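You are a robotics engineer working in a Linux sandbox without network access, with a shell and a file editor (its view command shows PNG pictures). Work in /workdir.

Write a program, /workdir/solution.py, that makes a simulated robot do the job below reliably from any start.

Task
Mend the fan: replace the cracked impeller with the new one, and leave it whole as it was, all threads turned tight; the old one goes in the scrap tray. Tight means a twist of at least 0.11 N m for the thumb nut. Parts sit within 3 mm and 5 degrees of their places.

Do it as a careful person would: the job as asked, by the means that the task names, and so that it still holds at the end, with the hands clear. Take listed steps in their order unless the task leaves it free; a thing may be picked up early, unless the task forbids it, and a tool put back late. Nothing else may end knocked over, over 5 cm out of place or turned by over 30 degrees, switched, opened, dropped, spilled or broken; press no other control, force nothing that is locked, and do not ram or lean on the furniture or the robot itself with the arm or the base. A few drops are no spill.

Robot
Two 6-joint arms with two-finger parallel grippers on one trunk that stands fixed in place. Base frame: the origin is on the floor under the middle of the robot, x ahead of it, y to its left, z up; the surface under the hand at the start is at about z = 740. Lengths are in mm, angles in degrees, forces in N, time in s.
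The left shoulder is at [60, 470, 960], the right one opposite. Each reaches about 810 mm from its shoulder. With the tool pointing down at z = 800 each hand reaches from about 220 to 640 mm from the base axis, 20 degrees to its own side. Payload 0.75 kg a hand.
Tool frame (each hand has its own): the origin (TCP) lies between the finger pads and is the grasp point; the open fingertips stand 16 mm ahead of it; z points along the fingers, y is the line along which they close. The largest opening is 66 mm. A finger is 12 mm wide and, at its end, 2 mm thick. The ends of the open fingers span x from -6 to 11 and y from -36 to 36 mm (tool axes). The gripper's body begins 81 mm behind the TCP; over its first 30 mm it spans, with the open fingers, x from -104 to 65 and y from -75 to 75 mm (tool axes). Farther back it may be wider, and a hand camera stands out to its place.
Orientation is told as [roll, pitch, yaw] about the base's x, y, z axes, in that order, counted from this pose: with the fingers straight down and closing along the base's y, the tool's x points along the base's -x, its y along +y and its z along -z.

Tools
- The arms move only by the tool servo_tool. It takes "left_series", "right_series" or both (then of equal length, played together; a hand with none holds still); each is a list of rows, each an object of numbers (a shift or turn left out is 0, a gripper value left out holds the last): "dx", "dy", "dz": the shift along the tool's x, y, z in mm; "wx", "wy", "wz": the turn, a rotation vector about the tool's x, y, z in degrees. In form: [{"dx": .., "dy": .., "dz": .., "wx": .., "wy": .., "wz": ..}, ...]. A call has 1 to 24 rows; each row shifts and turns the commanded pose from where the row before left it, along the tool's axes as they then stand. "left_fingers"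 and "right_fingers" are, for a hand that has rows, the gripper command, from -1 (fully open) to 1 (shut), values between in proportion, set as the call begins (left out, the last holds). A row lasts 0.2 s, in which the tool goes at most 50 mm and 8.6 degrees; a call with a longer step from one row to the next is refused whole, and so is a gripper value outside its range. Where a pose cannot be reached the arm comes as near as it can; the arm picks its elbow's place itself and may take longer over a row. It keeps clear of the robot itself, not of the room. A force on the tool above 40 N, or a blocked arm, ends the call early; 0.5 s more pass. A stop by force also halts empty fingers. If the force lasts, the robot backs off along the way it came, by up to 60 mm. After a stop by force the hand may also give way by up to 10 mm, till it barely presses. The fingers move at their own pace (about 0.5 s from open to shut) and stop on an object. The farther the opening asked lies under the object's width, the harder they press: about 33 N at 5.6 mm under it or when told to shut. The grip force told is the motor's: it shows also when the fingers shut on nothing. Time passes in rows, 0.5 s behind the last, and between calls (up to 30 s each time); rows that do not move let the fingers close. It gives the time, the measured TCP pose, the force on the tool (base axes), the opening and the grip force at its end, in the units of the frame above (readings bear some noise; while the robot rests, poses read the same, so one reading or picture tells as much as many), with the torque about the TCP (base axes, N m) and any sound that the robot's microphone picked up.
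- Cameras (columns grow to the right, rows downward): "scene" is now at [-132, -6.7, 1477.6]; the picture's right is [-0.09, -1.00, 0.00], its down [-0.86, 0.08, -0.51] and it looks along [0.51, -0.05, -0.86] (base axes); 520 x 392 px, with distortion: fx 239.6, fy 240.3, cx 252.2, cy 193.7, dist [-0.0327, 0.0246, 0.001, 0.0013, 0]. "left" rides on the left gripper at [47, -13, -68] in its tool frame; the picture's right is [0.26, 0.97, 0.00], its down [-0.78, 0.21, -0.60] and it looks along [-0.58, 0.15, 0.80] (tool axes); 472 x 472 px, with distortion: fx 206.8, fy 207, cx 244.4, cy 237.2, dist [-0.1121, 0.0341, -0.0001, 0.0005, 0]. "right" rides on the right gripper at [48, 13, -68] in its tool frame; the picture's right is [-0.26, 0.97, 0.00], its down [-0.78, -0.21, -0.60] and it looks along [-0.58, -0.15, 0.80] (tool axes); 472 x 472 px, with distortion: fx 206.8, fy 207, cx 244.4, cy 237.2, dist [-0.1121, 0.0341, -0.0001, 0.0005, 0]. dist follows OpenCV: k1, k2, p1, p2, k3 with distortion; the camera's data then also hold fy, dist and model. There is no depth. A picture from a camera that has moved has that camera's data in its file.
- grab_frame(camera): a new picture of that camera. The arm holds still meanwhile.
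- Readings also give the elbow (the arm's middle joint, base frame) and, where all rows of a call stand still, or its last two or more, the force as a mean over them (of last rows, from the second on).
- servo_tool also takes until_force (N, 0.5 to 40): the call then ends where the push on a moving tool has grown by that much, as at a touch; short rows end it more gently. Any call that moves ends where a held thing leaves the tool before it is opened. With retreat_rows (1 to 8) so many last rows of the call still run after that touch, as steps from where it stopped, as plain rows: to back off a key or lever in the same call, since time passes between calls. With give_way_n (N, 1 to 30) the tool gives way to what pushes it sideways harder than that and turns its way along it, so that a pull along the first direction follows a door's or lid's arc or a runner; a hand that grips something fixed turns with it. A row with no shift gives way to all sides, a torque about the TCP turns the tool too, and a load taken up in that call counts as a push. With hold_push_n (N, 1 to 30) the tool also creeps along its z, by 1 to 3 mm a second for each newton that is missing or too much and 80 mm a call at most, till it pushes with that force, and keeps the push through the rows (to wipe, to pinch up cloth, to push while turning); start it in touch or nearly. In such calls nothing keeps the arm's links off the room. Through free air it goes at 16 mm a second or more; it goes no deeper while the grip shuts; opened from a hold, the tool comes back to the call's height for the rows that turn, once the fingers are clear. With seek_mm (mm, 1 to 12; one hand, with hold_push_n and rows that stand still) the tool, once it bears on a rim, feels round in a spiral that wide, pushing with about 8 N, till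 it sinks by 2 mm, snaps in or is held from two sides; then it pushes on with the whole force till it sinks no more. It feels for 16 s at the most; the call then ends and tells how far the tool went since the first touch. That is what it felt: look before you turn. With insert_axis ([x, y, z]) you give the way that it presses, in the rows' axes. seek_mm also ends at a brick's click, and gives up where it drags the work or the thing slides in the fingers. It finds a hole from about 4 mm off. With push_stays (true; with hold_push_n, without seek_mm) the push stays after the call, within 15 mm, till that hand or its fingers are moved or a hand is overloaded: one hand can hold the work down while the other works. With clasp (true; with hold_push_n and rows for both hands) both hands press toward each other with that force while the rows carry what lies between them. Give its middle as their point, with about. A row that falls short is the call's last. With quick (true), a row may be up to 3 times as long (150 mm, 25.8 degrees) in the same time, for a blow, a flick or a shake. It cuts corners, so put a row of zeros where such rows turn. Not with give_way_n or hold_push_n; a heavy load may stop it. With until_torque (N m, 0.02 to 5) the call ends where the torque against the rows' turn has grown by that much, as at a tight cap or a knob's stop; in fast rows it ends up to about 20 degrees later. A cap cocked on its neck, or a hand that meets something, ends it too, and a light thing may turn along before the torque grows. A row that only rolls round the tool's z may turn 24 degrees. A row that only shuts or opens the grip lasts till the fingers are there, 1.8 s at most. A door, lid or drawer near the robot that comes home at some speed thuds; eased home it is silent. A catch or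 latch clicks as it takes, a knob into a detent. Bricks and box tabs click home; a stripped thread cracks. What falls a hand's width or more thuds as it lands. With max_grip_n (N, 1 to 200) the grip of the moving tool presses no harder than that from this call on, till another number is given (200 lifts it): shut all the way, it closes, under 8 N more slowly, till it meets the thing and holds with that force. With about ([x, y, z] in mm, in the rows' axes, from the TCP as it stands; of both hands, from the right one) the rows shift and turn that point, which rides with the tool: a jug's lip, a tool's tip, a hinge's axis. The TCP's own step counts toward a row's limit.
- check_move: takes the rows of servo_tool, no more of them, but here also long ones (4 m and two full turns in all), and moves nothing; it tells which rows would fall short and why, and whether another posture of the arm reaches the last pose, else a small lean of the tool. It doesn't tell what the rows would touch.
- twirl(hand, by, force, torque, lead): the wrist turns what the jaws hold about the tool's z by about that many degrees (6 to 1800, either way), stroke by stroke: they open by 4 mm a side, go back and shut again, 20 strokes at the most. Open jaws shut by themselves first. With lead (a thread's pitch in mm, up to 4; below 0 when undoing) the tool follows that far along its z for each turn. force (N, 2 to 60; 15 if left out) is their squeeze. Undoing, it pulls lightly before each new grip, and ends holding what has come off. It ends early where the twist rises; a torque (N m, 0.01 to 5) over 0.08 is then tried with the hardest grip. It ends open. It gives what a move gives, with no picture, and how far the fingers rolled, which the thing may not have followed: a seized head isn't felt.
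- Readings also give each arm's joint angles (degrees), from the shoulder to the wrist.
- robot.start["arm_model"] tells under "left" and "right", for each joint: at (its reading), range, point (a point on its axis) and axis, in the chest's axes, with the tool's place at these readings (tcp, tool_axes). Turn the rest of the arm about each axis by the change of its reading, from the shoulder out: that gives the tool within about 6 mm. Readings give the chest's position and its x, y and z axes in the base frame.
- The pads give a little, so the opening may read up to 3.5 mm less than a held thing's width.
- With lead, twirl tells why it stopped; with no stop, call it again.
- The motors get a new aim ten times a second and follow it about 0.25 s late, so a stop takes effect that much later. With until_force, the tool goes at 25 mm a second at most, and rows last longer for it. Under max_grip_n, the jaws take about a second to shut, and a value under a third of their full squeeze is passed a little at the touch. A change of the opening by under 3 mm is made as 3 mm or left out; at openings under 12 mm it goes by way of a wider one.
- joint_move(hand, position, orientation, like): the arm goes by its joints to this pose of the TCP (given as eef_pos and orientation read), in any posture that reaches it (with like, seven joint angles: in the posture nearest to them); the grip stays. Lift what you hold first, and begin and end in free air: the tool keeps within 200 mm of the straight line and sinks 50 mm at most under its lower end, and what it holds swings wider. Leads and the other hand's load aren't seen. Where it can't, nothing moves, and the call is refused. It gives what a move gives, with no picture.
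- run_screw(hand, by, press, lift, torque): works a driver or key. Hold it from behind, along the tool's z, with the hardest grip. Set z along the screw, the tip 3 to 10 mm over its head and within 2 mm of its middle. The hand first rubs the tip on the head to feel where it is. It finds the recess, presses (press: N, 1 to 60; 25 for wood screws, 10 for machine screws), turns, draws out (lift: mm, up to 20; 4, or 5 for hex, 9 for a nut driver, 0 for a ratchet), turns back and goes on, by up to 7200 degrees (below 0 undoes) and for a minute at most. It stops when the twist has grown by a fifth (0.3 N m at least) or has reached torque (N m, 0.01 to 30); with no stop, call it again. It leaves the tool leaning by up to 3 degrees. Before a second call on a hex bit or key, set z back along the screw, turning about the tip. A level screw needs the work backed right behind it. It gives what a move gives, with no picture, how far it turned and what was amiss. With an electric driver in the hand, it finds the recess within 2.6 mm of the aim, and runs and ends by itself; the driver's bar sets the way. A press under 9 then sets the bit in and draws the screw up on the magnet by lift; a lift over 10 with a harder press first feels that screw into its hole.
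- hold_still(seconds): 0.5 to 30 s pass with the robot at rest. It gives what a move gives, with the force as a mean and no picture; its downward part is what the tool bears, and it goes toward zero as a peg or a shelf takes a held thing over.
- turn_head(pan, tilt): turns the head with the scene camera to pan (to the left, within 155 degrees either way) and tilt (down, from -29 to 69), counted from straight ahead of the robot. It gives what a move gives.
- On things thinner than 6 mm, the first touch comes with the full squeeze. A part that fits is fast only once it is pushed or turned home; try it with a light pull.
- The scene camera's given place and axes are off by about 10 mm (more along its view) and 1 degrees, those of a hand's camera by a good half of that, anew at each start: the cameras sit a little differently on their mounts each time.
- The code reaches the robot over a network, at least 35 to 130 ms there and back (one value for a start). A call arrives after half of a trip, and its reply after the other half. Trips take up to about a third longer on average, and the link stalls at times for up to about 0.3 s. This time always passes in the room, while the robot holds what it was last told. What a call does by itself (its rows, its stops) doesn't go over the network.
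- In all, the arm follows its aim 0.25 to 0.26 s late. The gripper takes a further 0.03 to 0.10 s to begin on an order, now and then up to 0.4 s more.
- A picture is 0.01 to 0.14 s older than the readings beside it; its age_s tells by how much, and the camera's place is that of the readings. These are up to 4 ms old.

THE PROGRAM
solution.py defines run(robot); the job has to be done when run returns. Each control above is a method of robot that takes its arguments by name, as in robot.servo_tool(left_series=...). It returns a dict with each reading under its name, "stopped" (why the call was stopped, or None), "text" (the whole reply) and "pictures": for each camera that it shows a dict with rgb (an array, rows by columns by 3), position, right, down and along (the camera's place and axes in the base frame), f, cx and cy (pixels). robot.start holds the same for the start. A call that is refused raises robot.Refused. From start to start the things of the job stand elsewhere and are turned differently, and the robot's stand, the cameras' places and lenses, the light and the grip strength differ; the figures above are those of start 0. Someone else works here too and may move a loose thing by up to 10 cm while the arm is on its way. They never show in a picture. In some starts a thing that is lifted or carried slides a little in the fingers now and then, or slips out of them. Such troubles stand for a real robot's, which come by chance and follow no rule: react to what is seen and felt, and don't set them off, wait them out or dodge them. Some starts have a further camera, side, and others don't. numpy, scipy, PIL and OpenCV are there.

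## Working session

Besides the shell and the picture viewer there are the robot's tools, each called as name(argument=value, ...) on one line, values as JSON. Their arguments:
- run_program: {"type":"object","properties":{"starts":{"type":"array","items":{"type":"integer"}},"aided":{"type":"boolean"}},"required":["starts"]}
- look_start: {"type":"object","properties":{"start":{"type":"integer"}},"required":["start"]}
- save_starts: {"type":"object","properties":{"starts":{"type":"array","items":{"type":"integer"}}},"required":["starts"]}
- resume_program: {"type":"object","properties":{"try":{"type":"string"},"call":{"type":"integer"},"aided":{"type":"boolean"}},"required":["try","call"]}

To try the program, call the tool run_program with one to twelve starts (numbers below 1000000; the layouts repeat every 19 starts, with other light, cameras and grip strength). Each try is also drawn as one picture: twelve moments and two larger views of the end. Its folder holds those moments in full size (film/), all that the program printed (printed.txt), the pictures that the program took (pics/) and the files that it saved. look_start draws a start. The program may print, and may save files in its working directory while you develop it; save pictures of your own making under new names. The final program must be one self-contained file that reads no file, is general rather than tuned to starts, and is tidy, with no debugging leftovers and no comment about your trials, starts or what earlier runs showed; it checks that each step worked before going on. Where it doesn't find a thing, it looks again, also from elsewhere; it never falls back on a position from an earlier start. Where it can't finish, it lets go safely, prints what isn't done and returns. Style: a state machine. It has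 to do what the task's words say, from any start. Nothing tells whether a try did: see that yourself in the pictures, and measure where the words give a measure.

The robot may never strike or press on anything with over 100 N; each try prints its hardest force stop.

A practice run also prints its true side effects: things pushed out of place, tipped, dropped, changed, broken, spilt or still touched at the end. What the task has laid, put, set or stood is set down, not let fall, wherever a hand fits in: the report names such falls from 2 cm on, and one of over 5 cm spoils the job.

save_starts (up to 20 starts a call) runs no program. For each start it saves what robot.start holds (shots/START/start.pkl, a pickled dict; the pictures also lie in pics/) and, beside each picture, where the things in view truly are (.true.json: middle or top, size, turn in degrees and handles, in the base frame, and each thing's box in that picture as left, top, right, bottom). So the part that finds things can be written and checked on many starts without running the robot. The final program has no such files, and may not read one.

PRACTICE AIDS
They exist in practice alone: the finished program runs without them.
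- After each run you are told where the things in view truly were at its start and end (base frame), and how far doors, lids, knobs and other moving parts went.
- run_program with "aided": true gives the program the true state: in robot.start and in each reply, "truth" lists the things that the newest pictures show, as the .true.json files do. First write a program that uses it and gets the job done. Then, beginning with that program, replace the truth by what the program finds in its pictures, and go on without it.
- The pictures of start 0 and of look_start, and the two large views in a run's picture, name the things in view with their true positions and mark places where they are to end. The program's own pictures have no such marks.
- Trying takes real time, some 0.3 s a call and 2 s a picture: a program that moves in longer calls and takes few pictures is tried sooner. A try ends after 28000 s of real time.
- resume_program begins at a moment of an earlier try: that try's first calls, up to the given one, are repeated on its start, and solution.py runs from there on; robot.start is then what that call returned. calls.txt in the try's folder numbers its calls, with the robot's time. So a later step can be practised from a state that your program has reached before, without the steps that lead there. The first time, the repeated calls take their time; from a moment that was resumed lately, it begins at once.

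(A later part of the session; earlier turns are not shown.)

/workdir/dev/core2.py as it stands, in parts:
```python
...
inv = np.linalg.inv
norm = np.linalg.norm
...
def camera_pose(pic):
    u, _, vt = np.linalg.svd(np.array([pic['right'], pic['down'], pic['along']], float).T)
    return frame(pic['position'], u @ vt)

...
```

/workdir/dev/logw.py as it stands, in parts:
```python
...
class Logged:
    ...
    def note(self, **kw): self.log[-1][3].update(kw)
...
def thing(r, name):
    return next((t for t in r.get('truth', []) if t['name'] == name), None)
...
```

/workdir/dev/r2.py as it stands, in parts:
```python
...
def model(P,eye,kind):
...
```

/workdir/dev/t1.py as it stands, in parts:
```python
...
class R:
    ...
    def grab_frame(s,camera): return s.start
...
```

View /tmp/m.png

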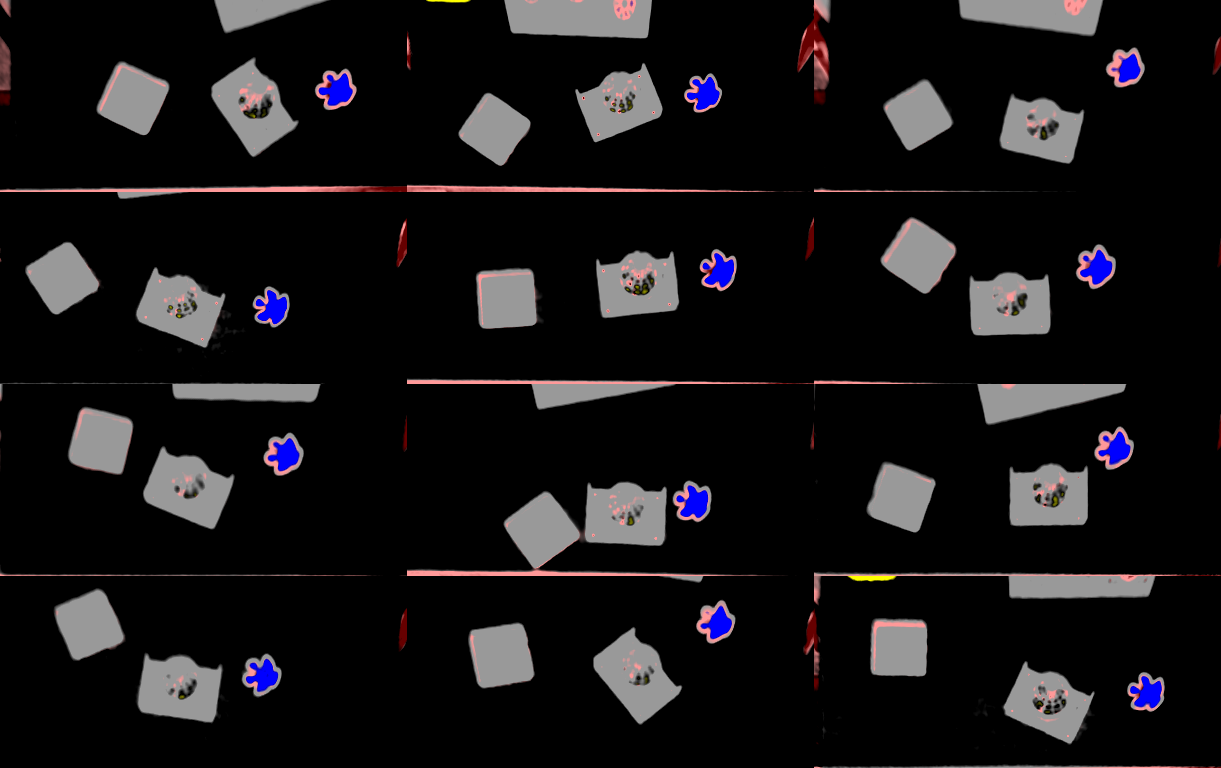

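```bash
mkdir -p /workdir/dev/src; cd /workdir/dev/src
cat > a_math.py <<'E'
"""Mend the fan: the right hand works, the left hand holds the housing and scraps the old impeller.

Lengths are in mm, angles in degrees, forces in N. Poses are 4 x 4 matrices in the base frame.
"""
import cv2
import numpy as np
from numpy.linalg import inv, norm
from scipy.ndimage import gaussian_filter, gaussian_filter1d, map_coordinates
from scipy.spatial import ConvexHull
from scipy.spatial.transform import Rotation

TABLE_Z = 740.0


class Trouble(Exception):
    """A step did not work; the state that raised it is tried again."""


# ---------------------------------------------------------------- poses

def turn(vector):
    return Rotation.from_rotvec(np.array(vector, float), degrees=True).as_matrix()


def turn_of(R):
    return Rotation.from_matrix(R).as_rotvec(degrees=True)


def frame(p=(0, 0, 0), R=None):
    T = np.eye(4)
    T[:3, 3] = p
    if R is not None:
        T[:3, :3] = R
    return T


def flat(x, y, z=0.0, yaw=0.0):
    return frame((x, y, z), turn((0, 0, yaw)))


def twist(v):
    return frame(v[:3], turn(v[3:]))


def twist_of(T):
    return np.r_[T[:3, 3], turn_of(T[:3, :3])]


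def apply(T, X):
    return np.asarray(X, float) @ T[:3, :3].T + T[:3, 3]


def raised(T, dz):
    return frame((0, 0, dz)) @ T


def bearing(v):
    return np.degrees(np.arctan2(v[1], v[0]))


def yaw_of(T):
    return bearing(T[:, 0])


def tilt_of(T):
    return np.degrees(np.arccos(np.clip(T[2, 2], -1, 1)))


def apart(A, B):
    return norm(A[:2, 3] - B[:2, 3])


def wrap(angle, period=360.0):
    return (angle + period / 2) % period - period / 2


def between(A, B, t):
    """The level pose that lies the share t of the way from A to B."""
    return flat(*(A[:3, 3] + t * (B[:3, 3] - A[:3, 3])), yaw_of(A) + t * wrap(yaw_of(B) - yaw_of(A)))


# ---------------------------------------------------------------- arm geometry

SHOULDER = {'left': np.array([60.0, 470.0, 960.0]), 'right': np.array([60.0, -470.0, 960.0])}
MIRROR = {'left': np.array([-1, 1, 1, -1, 1, -1]), 'right': np.ones(6)}
UPPER_ARM, UPPER_RISE, FOREARM, WRIST = 305.84, 78.78, 300.0, 200.0
LINKS = ((2, (0, 0, 0)), (1, (59.5, 0, 300.0)), (1, (FOREARM, 0, 0)), (0, (0, 0, 0)), (1, (0, 0, 0)), (0, (WRIST, 0, 0)))
TOOL_ON_WRIST = np.array([[0.0, 0, 1], [0, 1, 0], [-1, 0, 0]])
DOWN = np.diag([-1.0, 1.0, -1.0])
TIP = 15.5
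EASY_STRETCH = 582.0


def forward(side, q):
    """Tool pose and Jacobian (per radian) at the joint angles q."""
    T, axes, points = frame(SHOULDER[side]), [], []
    for angle, (axis, link) in zip(q * MIRROR[side] - (0, 0, 90, 0, 0, 0), LINKS):
        axes.append(T[:3, axis])
        points.append(T[:3, 3])
        T = T @ frame(R=turn(np.eye(3)[axis] * angle)) @ frame(link)
    axes = np.array(axes) * MIRROR[side][:, None]
    return T @ frame(R=TOOL_ON_WRIST), np.vstack([np.cross(axes, T[:3, 3] - np.array(points)).T, axes.T])


def tool_at(side, q):
    return forward(side, q)[0]


def joints_for(side, T, roll=0.0):
    """Joint angles for the tool pose T, with the last joint nearest to roll."""
    wrist = apply(T, (0, 0, -WRIST)) - SHOULDER[side]
    d = min(norm(wrist), UPPER_ARM + FOREARM - 0.5)
    rise = bearing((norm(wrist[:2]), wrist[2]))
    upper = rise + np.degrees(np.arccos((UPPER_ARM ** 2 + d * d - FOREARM ** 2) / (2 * UPPER_ARM * d)))
    fore = rise - np.degrees(np.arccos((FOREARM ** 2 + d * d - UPPER_ARM ** 2) / (2 * FOREARM * d)))
    R = (turn((0, 0, bearing(wrist))) @ turn((0, -fore, 0))).T @ T[:3, :3] @ TOOL_ON_WRIST.T
    q = np.r_[bearing(wrist), UPPER_RISE - upper, 90 - fore - UPPER_RISE + upper,
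              Rotation.from_matrix(R).as_euler('XYX', degrees=True)] * MIRROR[side]
    q[5] = roll + wrap(q[5] - roll)
    return q


def stretch(side, T):
    return norm(apply(T, (0, 0, -WRIST)) - SHOULDER[side])


def heading_to(side, p):
    return bearing(np.asarray(p)[:2] - SHOULDER[side][:2])


def pointing(tip, heading, lean=0.0, roll=0.0, across=2.5):
    """Tool pose with the fingertips at tip, leaning from the vertical so that they point towards heading."""
    R = turn((0, 0, heading)) @ turn((0, -lean, 0)) @ DOWN @ turn((0, 0, roll))
    return frame(tip, R) @ frame((-across, 0, -TIP))


def reaching(side, tip, roll=0.0):
    """The most upright tool pose with which the arm has its fingertips at tip."""
    for lean in range(0, 60, 2):
        T = pointing(tip, heading_to(side, tip), lean, roll)
        if stretch(side, T) < EASY_STRETCH:
            return T
    raise Trouble('a place is out of reach')

E
cat > b_vision.py <<'E'

# ---------------------------------------------------------------- pictures

def sample(img, uv):
    return map_coordinates(img, [uv[..., 1], uv[..., 0]], order=1, mode='nearest')


def camera_pose(picture):
    u, _, vt = np.linalg.svd(np.array([picture['right'], picture['down'], picture['along']], float).T)
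    return frame(picture['position'], u @ vt)


class View:
    """A picture with its lens; blockers are convex solids, in camera axes, that hide what lies behind them."""

    def __init__(self, picture):
        self.rgb = gaussian_filter(np.asarray(picture['rgb'], np.float32), (0.7, 0.7, 0))
        self.size = np.array(self.rgb.shape[1::-1])
        self.focal = np.array([picture['f'], picture.get('fy', picture['f'])], float)
        self.centre = np.array([picture['cx'], picture['cy']], float)
        self.dist = np.array(picture.get('dist', np.zeros(5)), float)
        self.pose = camera_pose(picture)
        self.blockers = []

    def shade(self, name):
        return self.rgb.max(2) if name == 'brightest' else self.rgb[..., ('red', 'green', 'blue').index(name)]

    def distortion(self, xy):
        k1, k2, p1, p2, k3 = self.dist
        x, y = xy[..., 0], xy[..., 1]
        r2 = x * x + y * y
        gain = 1 + r2 * (k1 + r2 * (k2 + r2 * k3))
        shift = np.stack([2 * p1 * x * y + p2 * (r2 + 2 * x * x), p1 * (r2 + 2 * y * y) + 2 * p2 * x * y], -1)
        return gain[..., None], shift

    def project(self, X):
        xy = X[..., :2] / np.maximum(X[..., 2:], 1.0)
        gain, shift = self.distortion(xy)
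        return (xy * gain + shift) * self.focal + self.centre

    def rays(self, uv):
        xy = seen = (np.asarray(uv, float) - self.centre) / self.focal
        for _ in range(12):
            gain, shift = self.distortion(xy)
            xy = (seen - shift) / gain
        return np.concatenate([xy, np.ones_like(xy[..., :1])], -1)

    def shows(self, X):
        """Which of the points (camera axes) lie in the picture and in front of the blockers."""
        uv = self.project(X)
        inside = (X[..., 2] > 0.45 * norm(X, axis=-1)) & ((uv > 3) & (uv < self.size - 4)).all(-1)
        inside[inside] = ~blocked(np.zeros(3), X[inside], self.blockers)
        return inside


# An edge model is an array of rows (point, direction, sign); the sign tells which side is the brighter, 0 for either.

def line(a, b, n, sign=0):
    a, b = np.array(a, float), np.array(b, float)
    return np.c_[np.linspace(a, b, n), np.tile((b - a) / norm(b - a), (n, 1)), np.full(n, sign)]


def ring(r, z, n, sign=0, at=(0, 0)):
    a = np.arange(n) * 2 * np.pi / n
    c, s = np.cos(a), np.sin(a)
    return np.c_[at[0] + r * c, at[1] + r * s, np.full(n, z), -s, c, 0 * a, np.full(n, sign)]


def arc(eye, near, r, z, n, sign):
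    """The part of a ring on an upright drum that faces the eye, or the part that faces away."""
    edges = ring(r, z, n, sign)
    facing = edges[:, :2] @ eye[:2] / r - r
    return edges[facing > 3 if near else facing < 0]


def solid(points, grow=0.0):
    planes = np.unique(ConvexHull(np.array(points, float)).equations.round(6), axis=0)
    planes[:, 3] -= grow
    return planes


def box(xs, ys, zs):
    return solid([(x, y, z) for x in xs for y in ys for z in zs])


def drum(*levels):
    return solid(np.vstack([ring(r, z, 16)[:, :3] for r, z in levels]))


def moved(T, solids):
    return [planes @ inv(T) for planes in solids]


def blocked(eye, X, solids):
    hidden = np.zeros(len(X), bool)
    for planes in solids:
        slope = (X - eye) @ planes[:, :3].T
        t = -(planes[:, :3] @ eye + planes[:, 3]) / np.where(abs(slope) < 1e-9, 1e-9, slope)
        enter = np.where(slope < -1e-9, t, 0.0).max(1)
        leave = np.where(slope > -1e-9, t, 1.0).min(1)
        hidden |= np.maximum(enter, 0) < np.minimum(leave, 1.0)
    return hidden


def outline(view, T, edges):
    """Where the edges of a thing at T (camera axes) lie in the picture, and their normals there."""
    X = apply(T, edges[:, :3])
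    uv = view.project(X)
    along = view.project(X + 0.1 * edges[:, 3:6] @ T[:3, :3].T) - uv
    along /= norm(along, axis=1)[:, None] + 1e-12
    return X, uv, np.c_[-along[:, 1], along[:, 0]]


def snap(img, uv, normal, sign, reach):
    """Distance along each normal to the best step in brightness, and its strength."""
    s = np.arange(-reach - 0.5, reach + 0.51, 0.25)
    profile = sample(img, uv[:, None] + normal[:, None] * s[None, :, None])
    slope = 4 * gaussian_filter1d(profile, 2, axis=1, order=1, mode='nearest')
    slope = np.where(sign[:, None] == 0, abs(slope), slope * sign[:, None])
    peak = np.zeros_like(slope, bool)
    peak[:, 3:-3] = (slope[:, 3:-3] >= slope[:, 2:-4]) & (slope[:, 3:-3] > slope[:, 4:-2])
    k = np.clip((slope * peak * (1 - 0.4 * (s / reach) ** 2)).argmax(1), 1, len(s) - 2)
    i = np.arange(len(uv))
    a, b, c = slope[i, k - 1], slope[i, k], slope[i, k + 1]
    return s[k] + 0.25 * np.clip(0.5 * (a - c) / (a - 2 * b + c - 1e-9), -1, 1), b * peak[i, k]


def fit(view, img, place, model, cov, start, reaches=(4, 3, 2, 1.5)):
    """Fit the numbers x of the pose place(x) to the picture: x, its covariance and the share of edges found."""
    x, prior = np.array(start, float), inv(cov)
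    for reach in reaches:
        T = place(x)
        edges = model(inv(T)[:3, 3])
        edges = edges[view.shows(apply(T, edges[:, :3]))]
        if len(edges) < 12:
            return x, cov, 0.0
        _, uv, normal = outline(view, T, edges)
        off, strength = snap(img, uv, normal, edges[:, 6], reach)
        J = np.stack([((view.project(apply(place(x + d), edges[:, :3])) - uv) * normal).sum(1) / 0.01
                      for d in np.eye(len(x)) * 0.01], 1)
        step = np.zeros(len(x))
        for scale in np.geomspace(reach * 0.7, max(0.3, reach * 0.15), 5):
            weight = (strength > 1.2) / (1 + ((off - J @ step) / scale) ** 2) ** 2 / max(scale, 0.5) ** 2 * 0.5
            info = J.T @ (J * weight[:, None]) + prior
            step = np.linalg.solve(info, J.T @ (weight * off) - prior @ x)
        x = x + step
    good = (abs(off - J @ step) < 0.8) & (strength > 1.2)
    note(fit=(uv, good))
    return x, inv(info), float(good.mean())


def search(view, img, T, model, shifts, yaws=(0,), gap=2.0, cap=15.0):
    """The shift and yaw, in the thing's own axes, at which its edges suit the picture best."""
    best = (-np.inf, None)
    for yaw in yaws:
        turned = T @ flat(0, 0, 0, yaw)
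        edges = model(inv(turned)[:3, 3])
        X, _, normal = outline(view, turned, edges)
        X = X[None] + (shifts @ T[:3, :3].T)[:, None]
        uv = view.project(X)
        step = sample(img, uv + gap * normal) - sample(img, uv - gap * normal)
        step = np.clip(np.where(edges[:, 6] == 0, 0.3 * abs(step), step * edges[:, 6]), -cap, cap)
        score = (step * view.shows(X)).sum(1) / len(edges)
        if score.max() > best[0]:
            best = (score.max(), flat(*shifts[score.argmax()], yaw))
    return best[1]


def grid(span, step, heights=(0,)):
    side = np.arange(-span, span + 0.01, step)
    return np.array([(x, y, z) for x in side for y in side for z in heights], float)


def footprint_gap(pose, half, xy):
    """Distance of points from a box (two half sides) or a disc (one radius) that stands at pose."""
    local = (np.asarray(xy)[..., :2] - pose[:2, 3]) @ pose[:2, :2]
    if len(half) == 1:
        return norm(local, axis=-1) - half[0]
    d = abs(local) - half
    return norm(np.maximum(d, 0), axis=-1) + np.minimum(d.max(-1), 0)


class TopView:
    """A picture laid flat on a level plane, with maps of the colours that differ from the table's."""
    CELL = 3.0

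    def __init__(self, view, camera, height):
        self.xy = np.stack(np.meshgrid(np.arange(205, 900, self.CELL), np.arange(-660, 640, self.CELL), indexing='ij'), -1)
        X = apply(inv(camera), np.dstack([self.xy, np.full(self.xy.shape[:2], TABLE_Z + height)]))
        self.seen = view.shows(X)
        rgb = np.log(cv2.remap(view.rgb, view.project(X).astype(np.float32), None, cv2.INTER_LINEAR) + 6)
        cool, green, light = rgb[..., 2] - rgb[..., 0], rgb[..., 1] - rgb[..., 0], rgb[..., 0]
        table = self.seen & (self.xy[..., 0] < 720)
        if not table.any():
            raise Trouble('the table is not in view')
        wood = table & (cool <= np.median(cool[table]))
        cool, green, light = (c - np.median(c[wood]) for c in (cool, green, light))

        def ramp(v, a, b):
            return np.clip((v - a) / (b - a), 0, 1)
        grey = ramp(cool, 0.2, 0.4) * ramp(cool, 1.15, 0.95)
        yellow = ramp(green - 0.45 * cool, 0.1, 0.18) * ramp(cool, 0.35, 0.2)
        self.maps = {'pale': np.maximum(grey * ramp(light, -0.9, -0.6), yellow), 'dark': grey * ramp(light, -0.1, -0.35),
                     'blue': ramp(cool, 0.95, 1.2), 'yellow': yellow}

    def blank(self, pose, half):
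        self.seen &= footprint_gap(pose, half, self.xy) > 12

    def best(self, colour, half, yaws, allowed):
        """Score and pose of the footprint that the colour fills best while it leaves a band around it empty."""
        band = 10 + 0.15 * half[0]
        n = int((norm(half) + band) / self.CELL) + 1
        cells = np.stack(np.meshgrid(*[np.arange(-n, n + 1) * self.CELL] * 2, indexing='ij'), -1)
        filled = self.maps[colour] * self.seen

        def share(kernel, least):
            kernel = (kernel / kernel.sum()).astype(np.float32)
            of, seen = (cv2.filter2D(m.astype(np.float32), -1, kernel, borderType=cv2.BORDER_CONSTANT) for m in (filled, self.seen))
            return of / np.maximum(seen, least)
        best = (0.0, None)
        for yaw in yaws:
            gap = footprint_gap(flat(0, 0, 0, yaw), half, cells)
            score = (share(gap < 0, 0.7) - share((gap > self.CELL) & (gap < band), 0.3)) * allowed
            k = np.unravel_index(score.argmax(), score.shape)
            if score[k] > best[0]:
                best = (float(score[k]), flat(*self.xy[k], TABLE_Z, yaw))
        return best

E
cat > c_models.py <<'E'

# ---------------------------------------------------------------- the fingers and the things

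FINGER_LINES = (((8.9, 2.73, 14.0), (13.81, 12.96, -10.0), 14, 1), ((6.5, -0.1, 16.3), (0.0, 0.05, 14.75), 5, -1),
                ((-2.29, 0.3, 12.0), (-17.77, 4.6, -30.0), 18, -1))
FINGER_TIP = [(8.4, 0, 16.5), (-1.5, 0, 14.5), (8.4, 2, 16.5), (-1.5, 2, 14.5),
              (17, 19, -25), (-17, 19, -25), (18, 4.5, -30), (-18, 4.5, -30)]
FINGER_ROOT = [(x, y, z) for x in (-20, 20) for y, z in ((5, -32), (16, -26), (38, -27), (48, -37), (56, -75), (9, -75))]
GRIPPER_BODY = [box((-22, 22), (-77, 77), (-112, -58)), box((0, 67), (-35, 35), (-100, -60)),
                box((-106, 0), (-24, 24), (-137, -93)), box((-38, 38), (-38, 38), (-230, -100))]


def finger_edges(width):
    return np.vstack([line(*((np.array(p) + (0, width / 2, 0)) * (1, s, 1) for p in (a, b)), n, -sign * s)
                      for s in (1, -1) for a, b, n, sign in FINGER_LINES])


def finger_solids(width):
    return [solid((np.array(points) + (0, width / 2, 0)) * (1, s, 1), 1.2)
            for s in (1, -1) for points in (FINGER_TIP, FINGER_ROOT)]


PLATE_TOP, FLANGE_TOP, SHROUD_TOP, SHAFT_TOP = 7.0, 29.7, 39.8, 56.0
IMPELLER_SEAT, NUT_SEAT, GUARD_SEAT = 18.0, 50.0, 33.0
HOUSING_SOLIDS = [box((s * 105.7, s * 110.5), (-75.5, 75.5), (4, FLANGE_TOP - 0.5)) for s in (1, -1)] + [drum((60, 7), (60, 40))]
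GUARD_SOLIDS = [drum((65, 0), (65, 10), (56, 26), (17, 42)), drum((16.5, 38), (16.5, 56))]
NUT_SOLIDS = [drum((13.5, 0), (13.5, 14))]
IMPELLER_SOLIDS = [drum((54, 0), (54, 19)), drum((13, 0), (13, 32))]


def plate_edges(eye, solids):
    edges = [ring(7.1, 8.7, 14, 1, (sx * 92.2, sy * 60.15)) for sx in (1, -1) for sy in (1, -1)]
    for s in (1, -1):
        z = PLATE_TOP - (3 if s * eye[1] > 75 else 0.2)
        edges += [line((s * 100, s * 75, z), (-s * 100, s * 75, z), 30, -1),
                  line((s * 110, -s * 72, FLANGE_TOP), (s * 110, s * 72, FLANGE_TOP), 20, -1),
                  line((s * 106.3, -s * 72, FLANGE_TOP), (s * 106.3, s * 72, FLANGE_TOP), 12, 1)]
    edges = np.vstack(edges)
    return edges[~blocked(eye, edges[:, :3], HOUSING_SOLIDS + solids)]


def lifted(edges, dz):
    return edges + (0, 0, dz, 0, 0, 0, 0)


def knob_edges(eye):
    return np.vstack([arc(eye, True, 14.1, 56, 36, -1), arc(eye, False, 16.1, 53.3, 36, -1)])


def open_fan_edges(eye):
    return np.vstack([plate_edges(eye, []), ring(55.5, SHROUD_TOP, 60, 1)])


def closed_fan_edges(eye):
    guard = np.vstack([knob_edges(eye), arc(eye, False, 63.8, 10, 40, 0)])
    return np.vstack([plate_edges(eye, moved(frame((0, 0, GUARD_SEAT)), GUARD_SOLIDS)), lifted(guard, GUARD_SEAT)])


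def guard_edges(eye):
    far = arc(eye, False, 63.8, 10, 60, -1)
    far = far[~blocked(eye, far[:, :3], [drum((56, 10), (56, 26), (17, 42)), GUARD_SOLIDS[1]])]
    return np.vstack([knob_edges(eye), far, arc(eye, True, 63.6, 0, 60, -1)])


def nut_edges(eye):
    return np.vstack([ring(3.3, 14, 16, 1), arc(eye, False, 12.55, 13.6, 36, 1), arc(eye, True, 12.4, 0.2, 36, 1)])


def hub_edges(eye):
    return np.vstack([ring(3.3, 32, 16, 1), arc(eye, True, 12, 32, 36, -1), arc(eye, False, 12, 32, 36, 0)])


class Thing:
    """What is known of a thing; its pose is that of the middle of its underside."""

    def __init__(self, name, half, top, colour, least_score, edges=None, shade='blue', solids=(), width=0.0, depth=0.0):
        self.name, self.half, self.top = name, half, top
        self.colour, self.least_score = colour, least_score
        self.edges, self.shade, self.solids = edges, shade, list(solids)
        self.width, self.depth = width, depth
        self.pose = None
        self.on_fan = False

    def gap(self, xy):
        return footprint_gap(self.pose, self.half, xy)

E
cat > d_arm.py <<'E'

# ---------------------------------------------------------------- arms

STIFFNESS = np.array([100.0, 250.0, 270.0, 20.0, 110.0, 9.0])
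PLAY = np.array([0.15, 0.8, 0.33, 0.12, 0.08, 0.06])
OFFSET_SPREAD = np.array([1.0, 1.0, 1.0, 2.5, 2.5, 3.0])
OFFSET_DRIFT = np.array([0.1, 0.2, 0.3, 0.3, 0.3, 0.2])
ROW_KEYS = ('dx', 'dy', 'dz', 'wx', 'wy', 'wz')


class Stopped(Trouble):
    """The robot ended a move early."""


class Arm:
    """One arm.

    q are the joint angles as read and aim those commanded. A joint trails its aim by its sag plus or minus its
    play; both are learned in free air. offset is what the hand camera finds the readings to be off by.
    """

    def __init__(self, robot, side):
        self.robot, self.side, self.other = robot, side, None
        self.read(robot.start)
        self.aim = self.q.copy()
        self.mount = inv(tool_at(side, self.q)) @ camera_pose(robot.start['pictures'][side])
        self.offset = np.zeros(6)
        self.cov = np.diag(np.r_[OFFSET_SPREAD, 1, 1, 1] ** 2)
        self.trail = np.c_[np.zeros(6), PLAY]
        self.trail_cov = np.tile(np.diag([0.5, 0.1]) ** 2, (6, 1, 1))
        self.load = self.held = None
        self.heard = ''

    def read(self, reply):
        side = self.side
        R = Rotation.from_euler('xyz', reply[side + '_orientation'], degrees=True).as_matrix() @ DOWN
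        self.q = joints_for(side, frame(reply[side + '_eef_pos'], R), reply[side + '_joint angles'][-1])
        self.width = reply[side + '_width']
        self.force = np.array(reply[side + '_force'], float)
        self.torque = np.array(reply[side + '_torque'], float)

    @property
    def pose(self):
        return tool_at(self.side, self.q + self.offset)

    @property
    def load_pose(self):
        return self.pose @ self.held

    def send(self, aims, **options):
        poses = [tool_at(self.side, q) for q in [self.aim, *aims]]
        rows = [dict(zip(ROW_KEYS, map(float, twist_of(inv(a) @ b)))) for a, b in zip(poses, poses[1:])]
        for i in range(0, len(rows), 24):
            reply = self.robot.servo_tool(**{self.side + '_series': rows[i:i + 24]}, **options)
            self.heard += ' '.join(part for part in reply['text'].split('\n') if part.startswith('heard'))
            for arm in (self, self.other):
                arm.read(reply)
                if reply['stopped']:
                    arm.aim = arm.q.copy()
                    arm.trail_cov[:, 0, 0] += 0.1
            if reply['stopped']:
                raise Stopped(reply['stopped'].split(';')[0])
            self.aim = aims[i:i + 24][-1]

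    def ramp(self, aim, rows, **options):
        self.send(list(np.linspace(self.aim, aim, rows + 1)[1:]), **options)

    def path(self, T, step):
        """Joint angles along the straight line to T; the last joint turns evenly, within its range."""
        here, start = self.pose, self.q + self.offset
        goal = joints_for(self.side, T)
        swing = np.degrees(np.arccos(np.clip(here[:3, 2] @ T[:3, 2], -1, 1)))
        spin = abs(goal - start)[[0, 3, 5]].sum()
        n = int(np.ceil(max(1, norm(T[:3, 3] - here[:3, 3]) / step, np.hypot(swing, spin) / 6.0)))
        path = []
        for t in np.arange(1, n + 1) / n:
            axis = here[:3, 2] + t * (T[:3, 2] - here[:3, 2])
            R = Rotation.align_vectors([axis], [here[:3, 2]])[0].as_matrix() @ here[:3, :3]
            q = joints_for(self.side, frame(here[:3, 3] + t * (T[:3, 3] - here[:3, 3]), R))
            q[5] = start[5] + t * (goal[5] - start[5])
            path.append(q - self.offset)
        return path

    def move(self, T, step=25.0, free=True):
        """Go straight to T, leading each joint by its play, and leave the joints unloaded there."""
        before, q = self.q.copy(), self.q.copy()
        lead, way, aims = self.aim - self.q, np.zeros(6), []
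        for goal in self.path(T, step):
            moving = abs(goal - q) > 0.03
            way[moving] = np.sign(goal - q)[moving]
            lead[moving] = (self.trail[:, 0] + way * self.trail[:, 1])[moving]
            q[moving] = goal[moving]
            aims.append(q + lead)
        self.send(aims + [aims[-1]] * 3 + [q + self.trail[:, 0]])
        went = norm(self.q - before)
        self.trail_cov += np.diag([0.02 + 0.01 * went, 0.005 + 0.001 * went]) ** 2
        self.cov[:6, :6] += np.diag(OFFSET_DRIFT ** 2) * min(went, 60.0) / 30.0
        for j in np.flatnonzero(way * free):
            h, cov = np.array([1.0, way[j]]), self.trail_cov[j]
            gain = cov @ h / (h @ cov @ h + 0.15 ** 2)
            self.trail[j] += gain * np.clip(aims[-1][j] - self.q[j] - h @ self.trail[j], -0.8, 0.8)
            cov -= np.outer(gain, h @ cov)
        self.trail[:, 1] = np.clip(self.trail[:, 1], 0.4 * PLAY, 1.8 * PLAY)
        note(goal=T, pose=self.pose, trail=self.trail.copy())

    def settle(self, T, across=0.8, along=1.5, point=(0, 0, TIP), tries=8):
        """Correct until the given point of the tool is where T wants it, across and along the vertical."""
        for _ in range(tries):
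            miss = apply(self.pose, point) - apply(T, point)
            if norm(miss[:2]) < across and abs(miss[2]) < along and norm(turn_of((inv(T) @ self.pose)[:3, :3])) < 1.0:
                return
            self.move(T, 10.0)

    def lower(self, T, lag=2.5, step=2.0):
        """Go down to T in short steps; True where something stopped the hand first."""
        for z in np.r_[np.arange(self.pose[2, 3] - step, T[2, 3], -step), T[2, 3]]:
            self.move(raised(T, z - T[2, 3]), free=False)
            if self.pose[2, 3] > z + lag:
                return True
        return False

    def fingers(self, width):
        self.send([self.aim] * 4, **{self.side + '_fingers': float(np.clip(1 - width / 33.0, -1, 1))})

    def push(self, force, at=(0, 0, 0)):
        """Add to the force that the tool puts on what it touches."""
        T, J = forward(self.side, self.q)
        torque = J.T @ np.r_[force, np.cross(T[:3, :3] @ np.array(at, float), force)] / 1000
        self.ramp(self.aim + np.degrees(torque / STIFFNESS), 3)

    def press(self, newtons, at=(0, 0, TIP)):
        """Bear straight down with about that force."""
        for _ in range(10):
            missing = self.force - (0, 0, newtons)
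            if abs(missing[2]) < 2.5 and norm(missing[:2]) < 7:
                return True
            self.push(np.clip(missing * (0.5, 0.5, 0.8), -9, 9), at)
        return abs(self.force[2] - newtons) < 6

    def slacken(self):
        self.ramp(self.q + self.trail[:, 0], 3)

    def roll(self, angle, pace=20.0, **options):
        """Turn the last joint alone to that angle."""
        self.ramp(np.r_[self.aim[:5], angle], int(abs(angle - self.aim[5]) / pace) + 1, **options)

    def look(self):
        view = View(self.robot.grab_frame(camera=self.side)['pictures'][self.side])
        view.blockers = moved(inv(self.mount), finger_solids(self.width))
        view.blockers += moved(inv(self.pose @ self.mount) @ self.other.pose, finger_solids(self.other.width) + GRIPPER_BODY)
        note(q=self.q.copy(), offset=self.offset.copy(), mount=self.mount, width=self.width, side=self.side)
        return view

    def calibrate(self):
        """Find how the hand camera sits on its mount, from the open fingers in its picture."""
        view = self.look()
        view.blockers = []
        edges, img, given = finger_edges(self.width), view.shade('brightest'), inv(self.mount)
        shifts = grid(15, 1.0, np.arange(-20, 21, 4)) @ given[:3, :3]
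        rough = given @ search(view, np.log(img + 8), given, lambda eye: edges, shifts, gap=3, cap=0.6)
        x, _, share = fit(view, img, lambda x: twist(x) @ given, lambda eye: edges, np.diag([5, 5, 5, 0.4, 0.4, 0.4]) ** 2,
                          twist_of(rough @ self.mount), (6, 3, 2, 1.5))
        note(share=share)
        if share < 0.6:
            return False
        self.mount = inv(twist(x) @ given)
        return True

    def track(self, view, thing, slack, least=0.55):
        """Refine both the pose of a resting thing and the arm's offset; slack is how far the thing may be off."""
        cov = self.cov.copy()
        if slack:
            cov[6:], cov[:, 6:] = 0, 0
        cov[6:, 6:] += np.eye(3) * max(slack, 0.2) ** 2
        guess, img, start = thing.pose, view.shade(thing.shade), np.zeros(9)

        def shifted(x):
            return flat(x[6], x[7]) @ guess @ flat(0, 0, 0, x[8])

        def place(x):
            return inv(tool_at(self.side, self.q + self.offset + x[:6]) @ self.mount) @ shifted(x)
        span = 2 * slack + 6
        yaws = np.arange(-3, 4) * min(1 + slack / 4, 3) if len(thing.half) == 2 and slack > 2 else (0,)
        rough = search(view, img, place(start), thing.edges, grid(span, max(1.0, span / 14)), yaws)
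        start[6:] = *(guess[:2, :2] @ rough[:2, 3]), yaw_of(rough)
        x, cov, share = fit(view, img, place, thing.edges, cov, start, (6, 4, 3, 2, 1.5) if slack > 2 else (3, 2, 1.5))
        note(share=share, x=x, obj=shifted(x), name=thing.name)
        if share < least:
            return False
        thing.pose, self.offset, self.cov = shifted(x), self.offset + x[:6], cov
        return True

    def gauge(self, view):
        """Refine how the load sits in the fingers, then let it hide what lies behind it."""
        load, img = self.load, view.shade(self.load.shade)
        grip = frame((0, 0, load.top - load.depth / 2))

        def held(x):
            return self.held @ grip @ twist(x) @ inv(grip)
        shifts = grid(2, 1.0, np.arange(-8, 2.1, 1.0))
        rough = search(view, img, inv(self.mount) @ self.held, load.edges, shifts)
        x, _, share = fit(view, img, lambda x: inv(self.mount) @ held(x), load.edges,
                          np.diag([1.0, 1.0, 2.0, 1.5, 1.5, 0.5]) ** 2, twist_of(rough), (3, 2, 1.5))
        note(gauge=(share, x))
        if share > 0.45:
            self.held = held(x)
        view.blockers += moved(inv(self.mount) @ self.held, load.solids)
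        return share > 0.45

E
```

```text
(no output)
```

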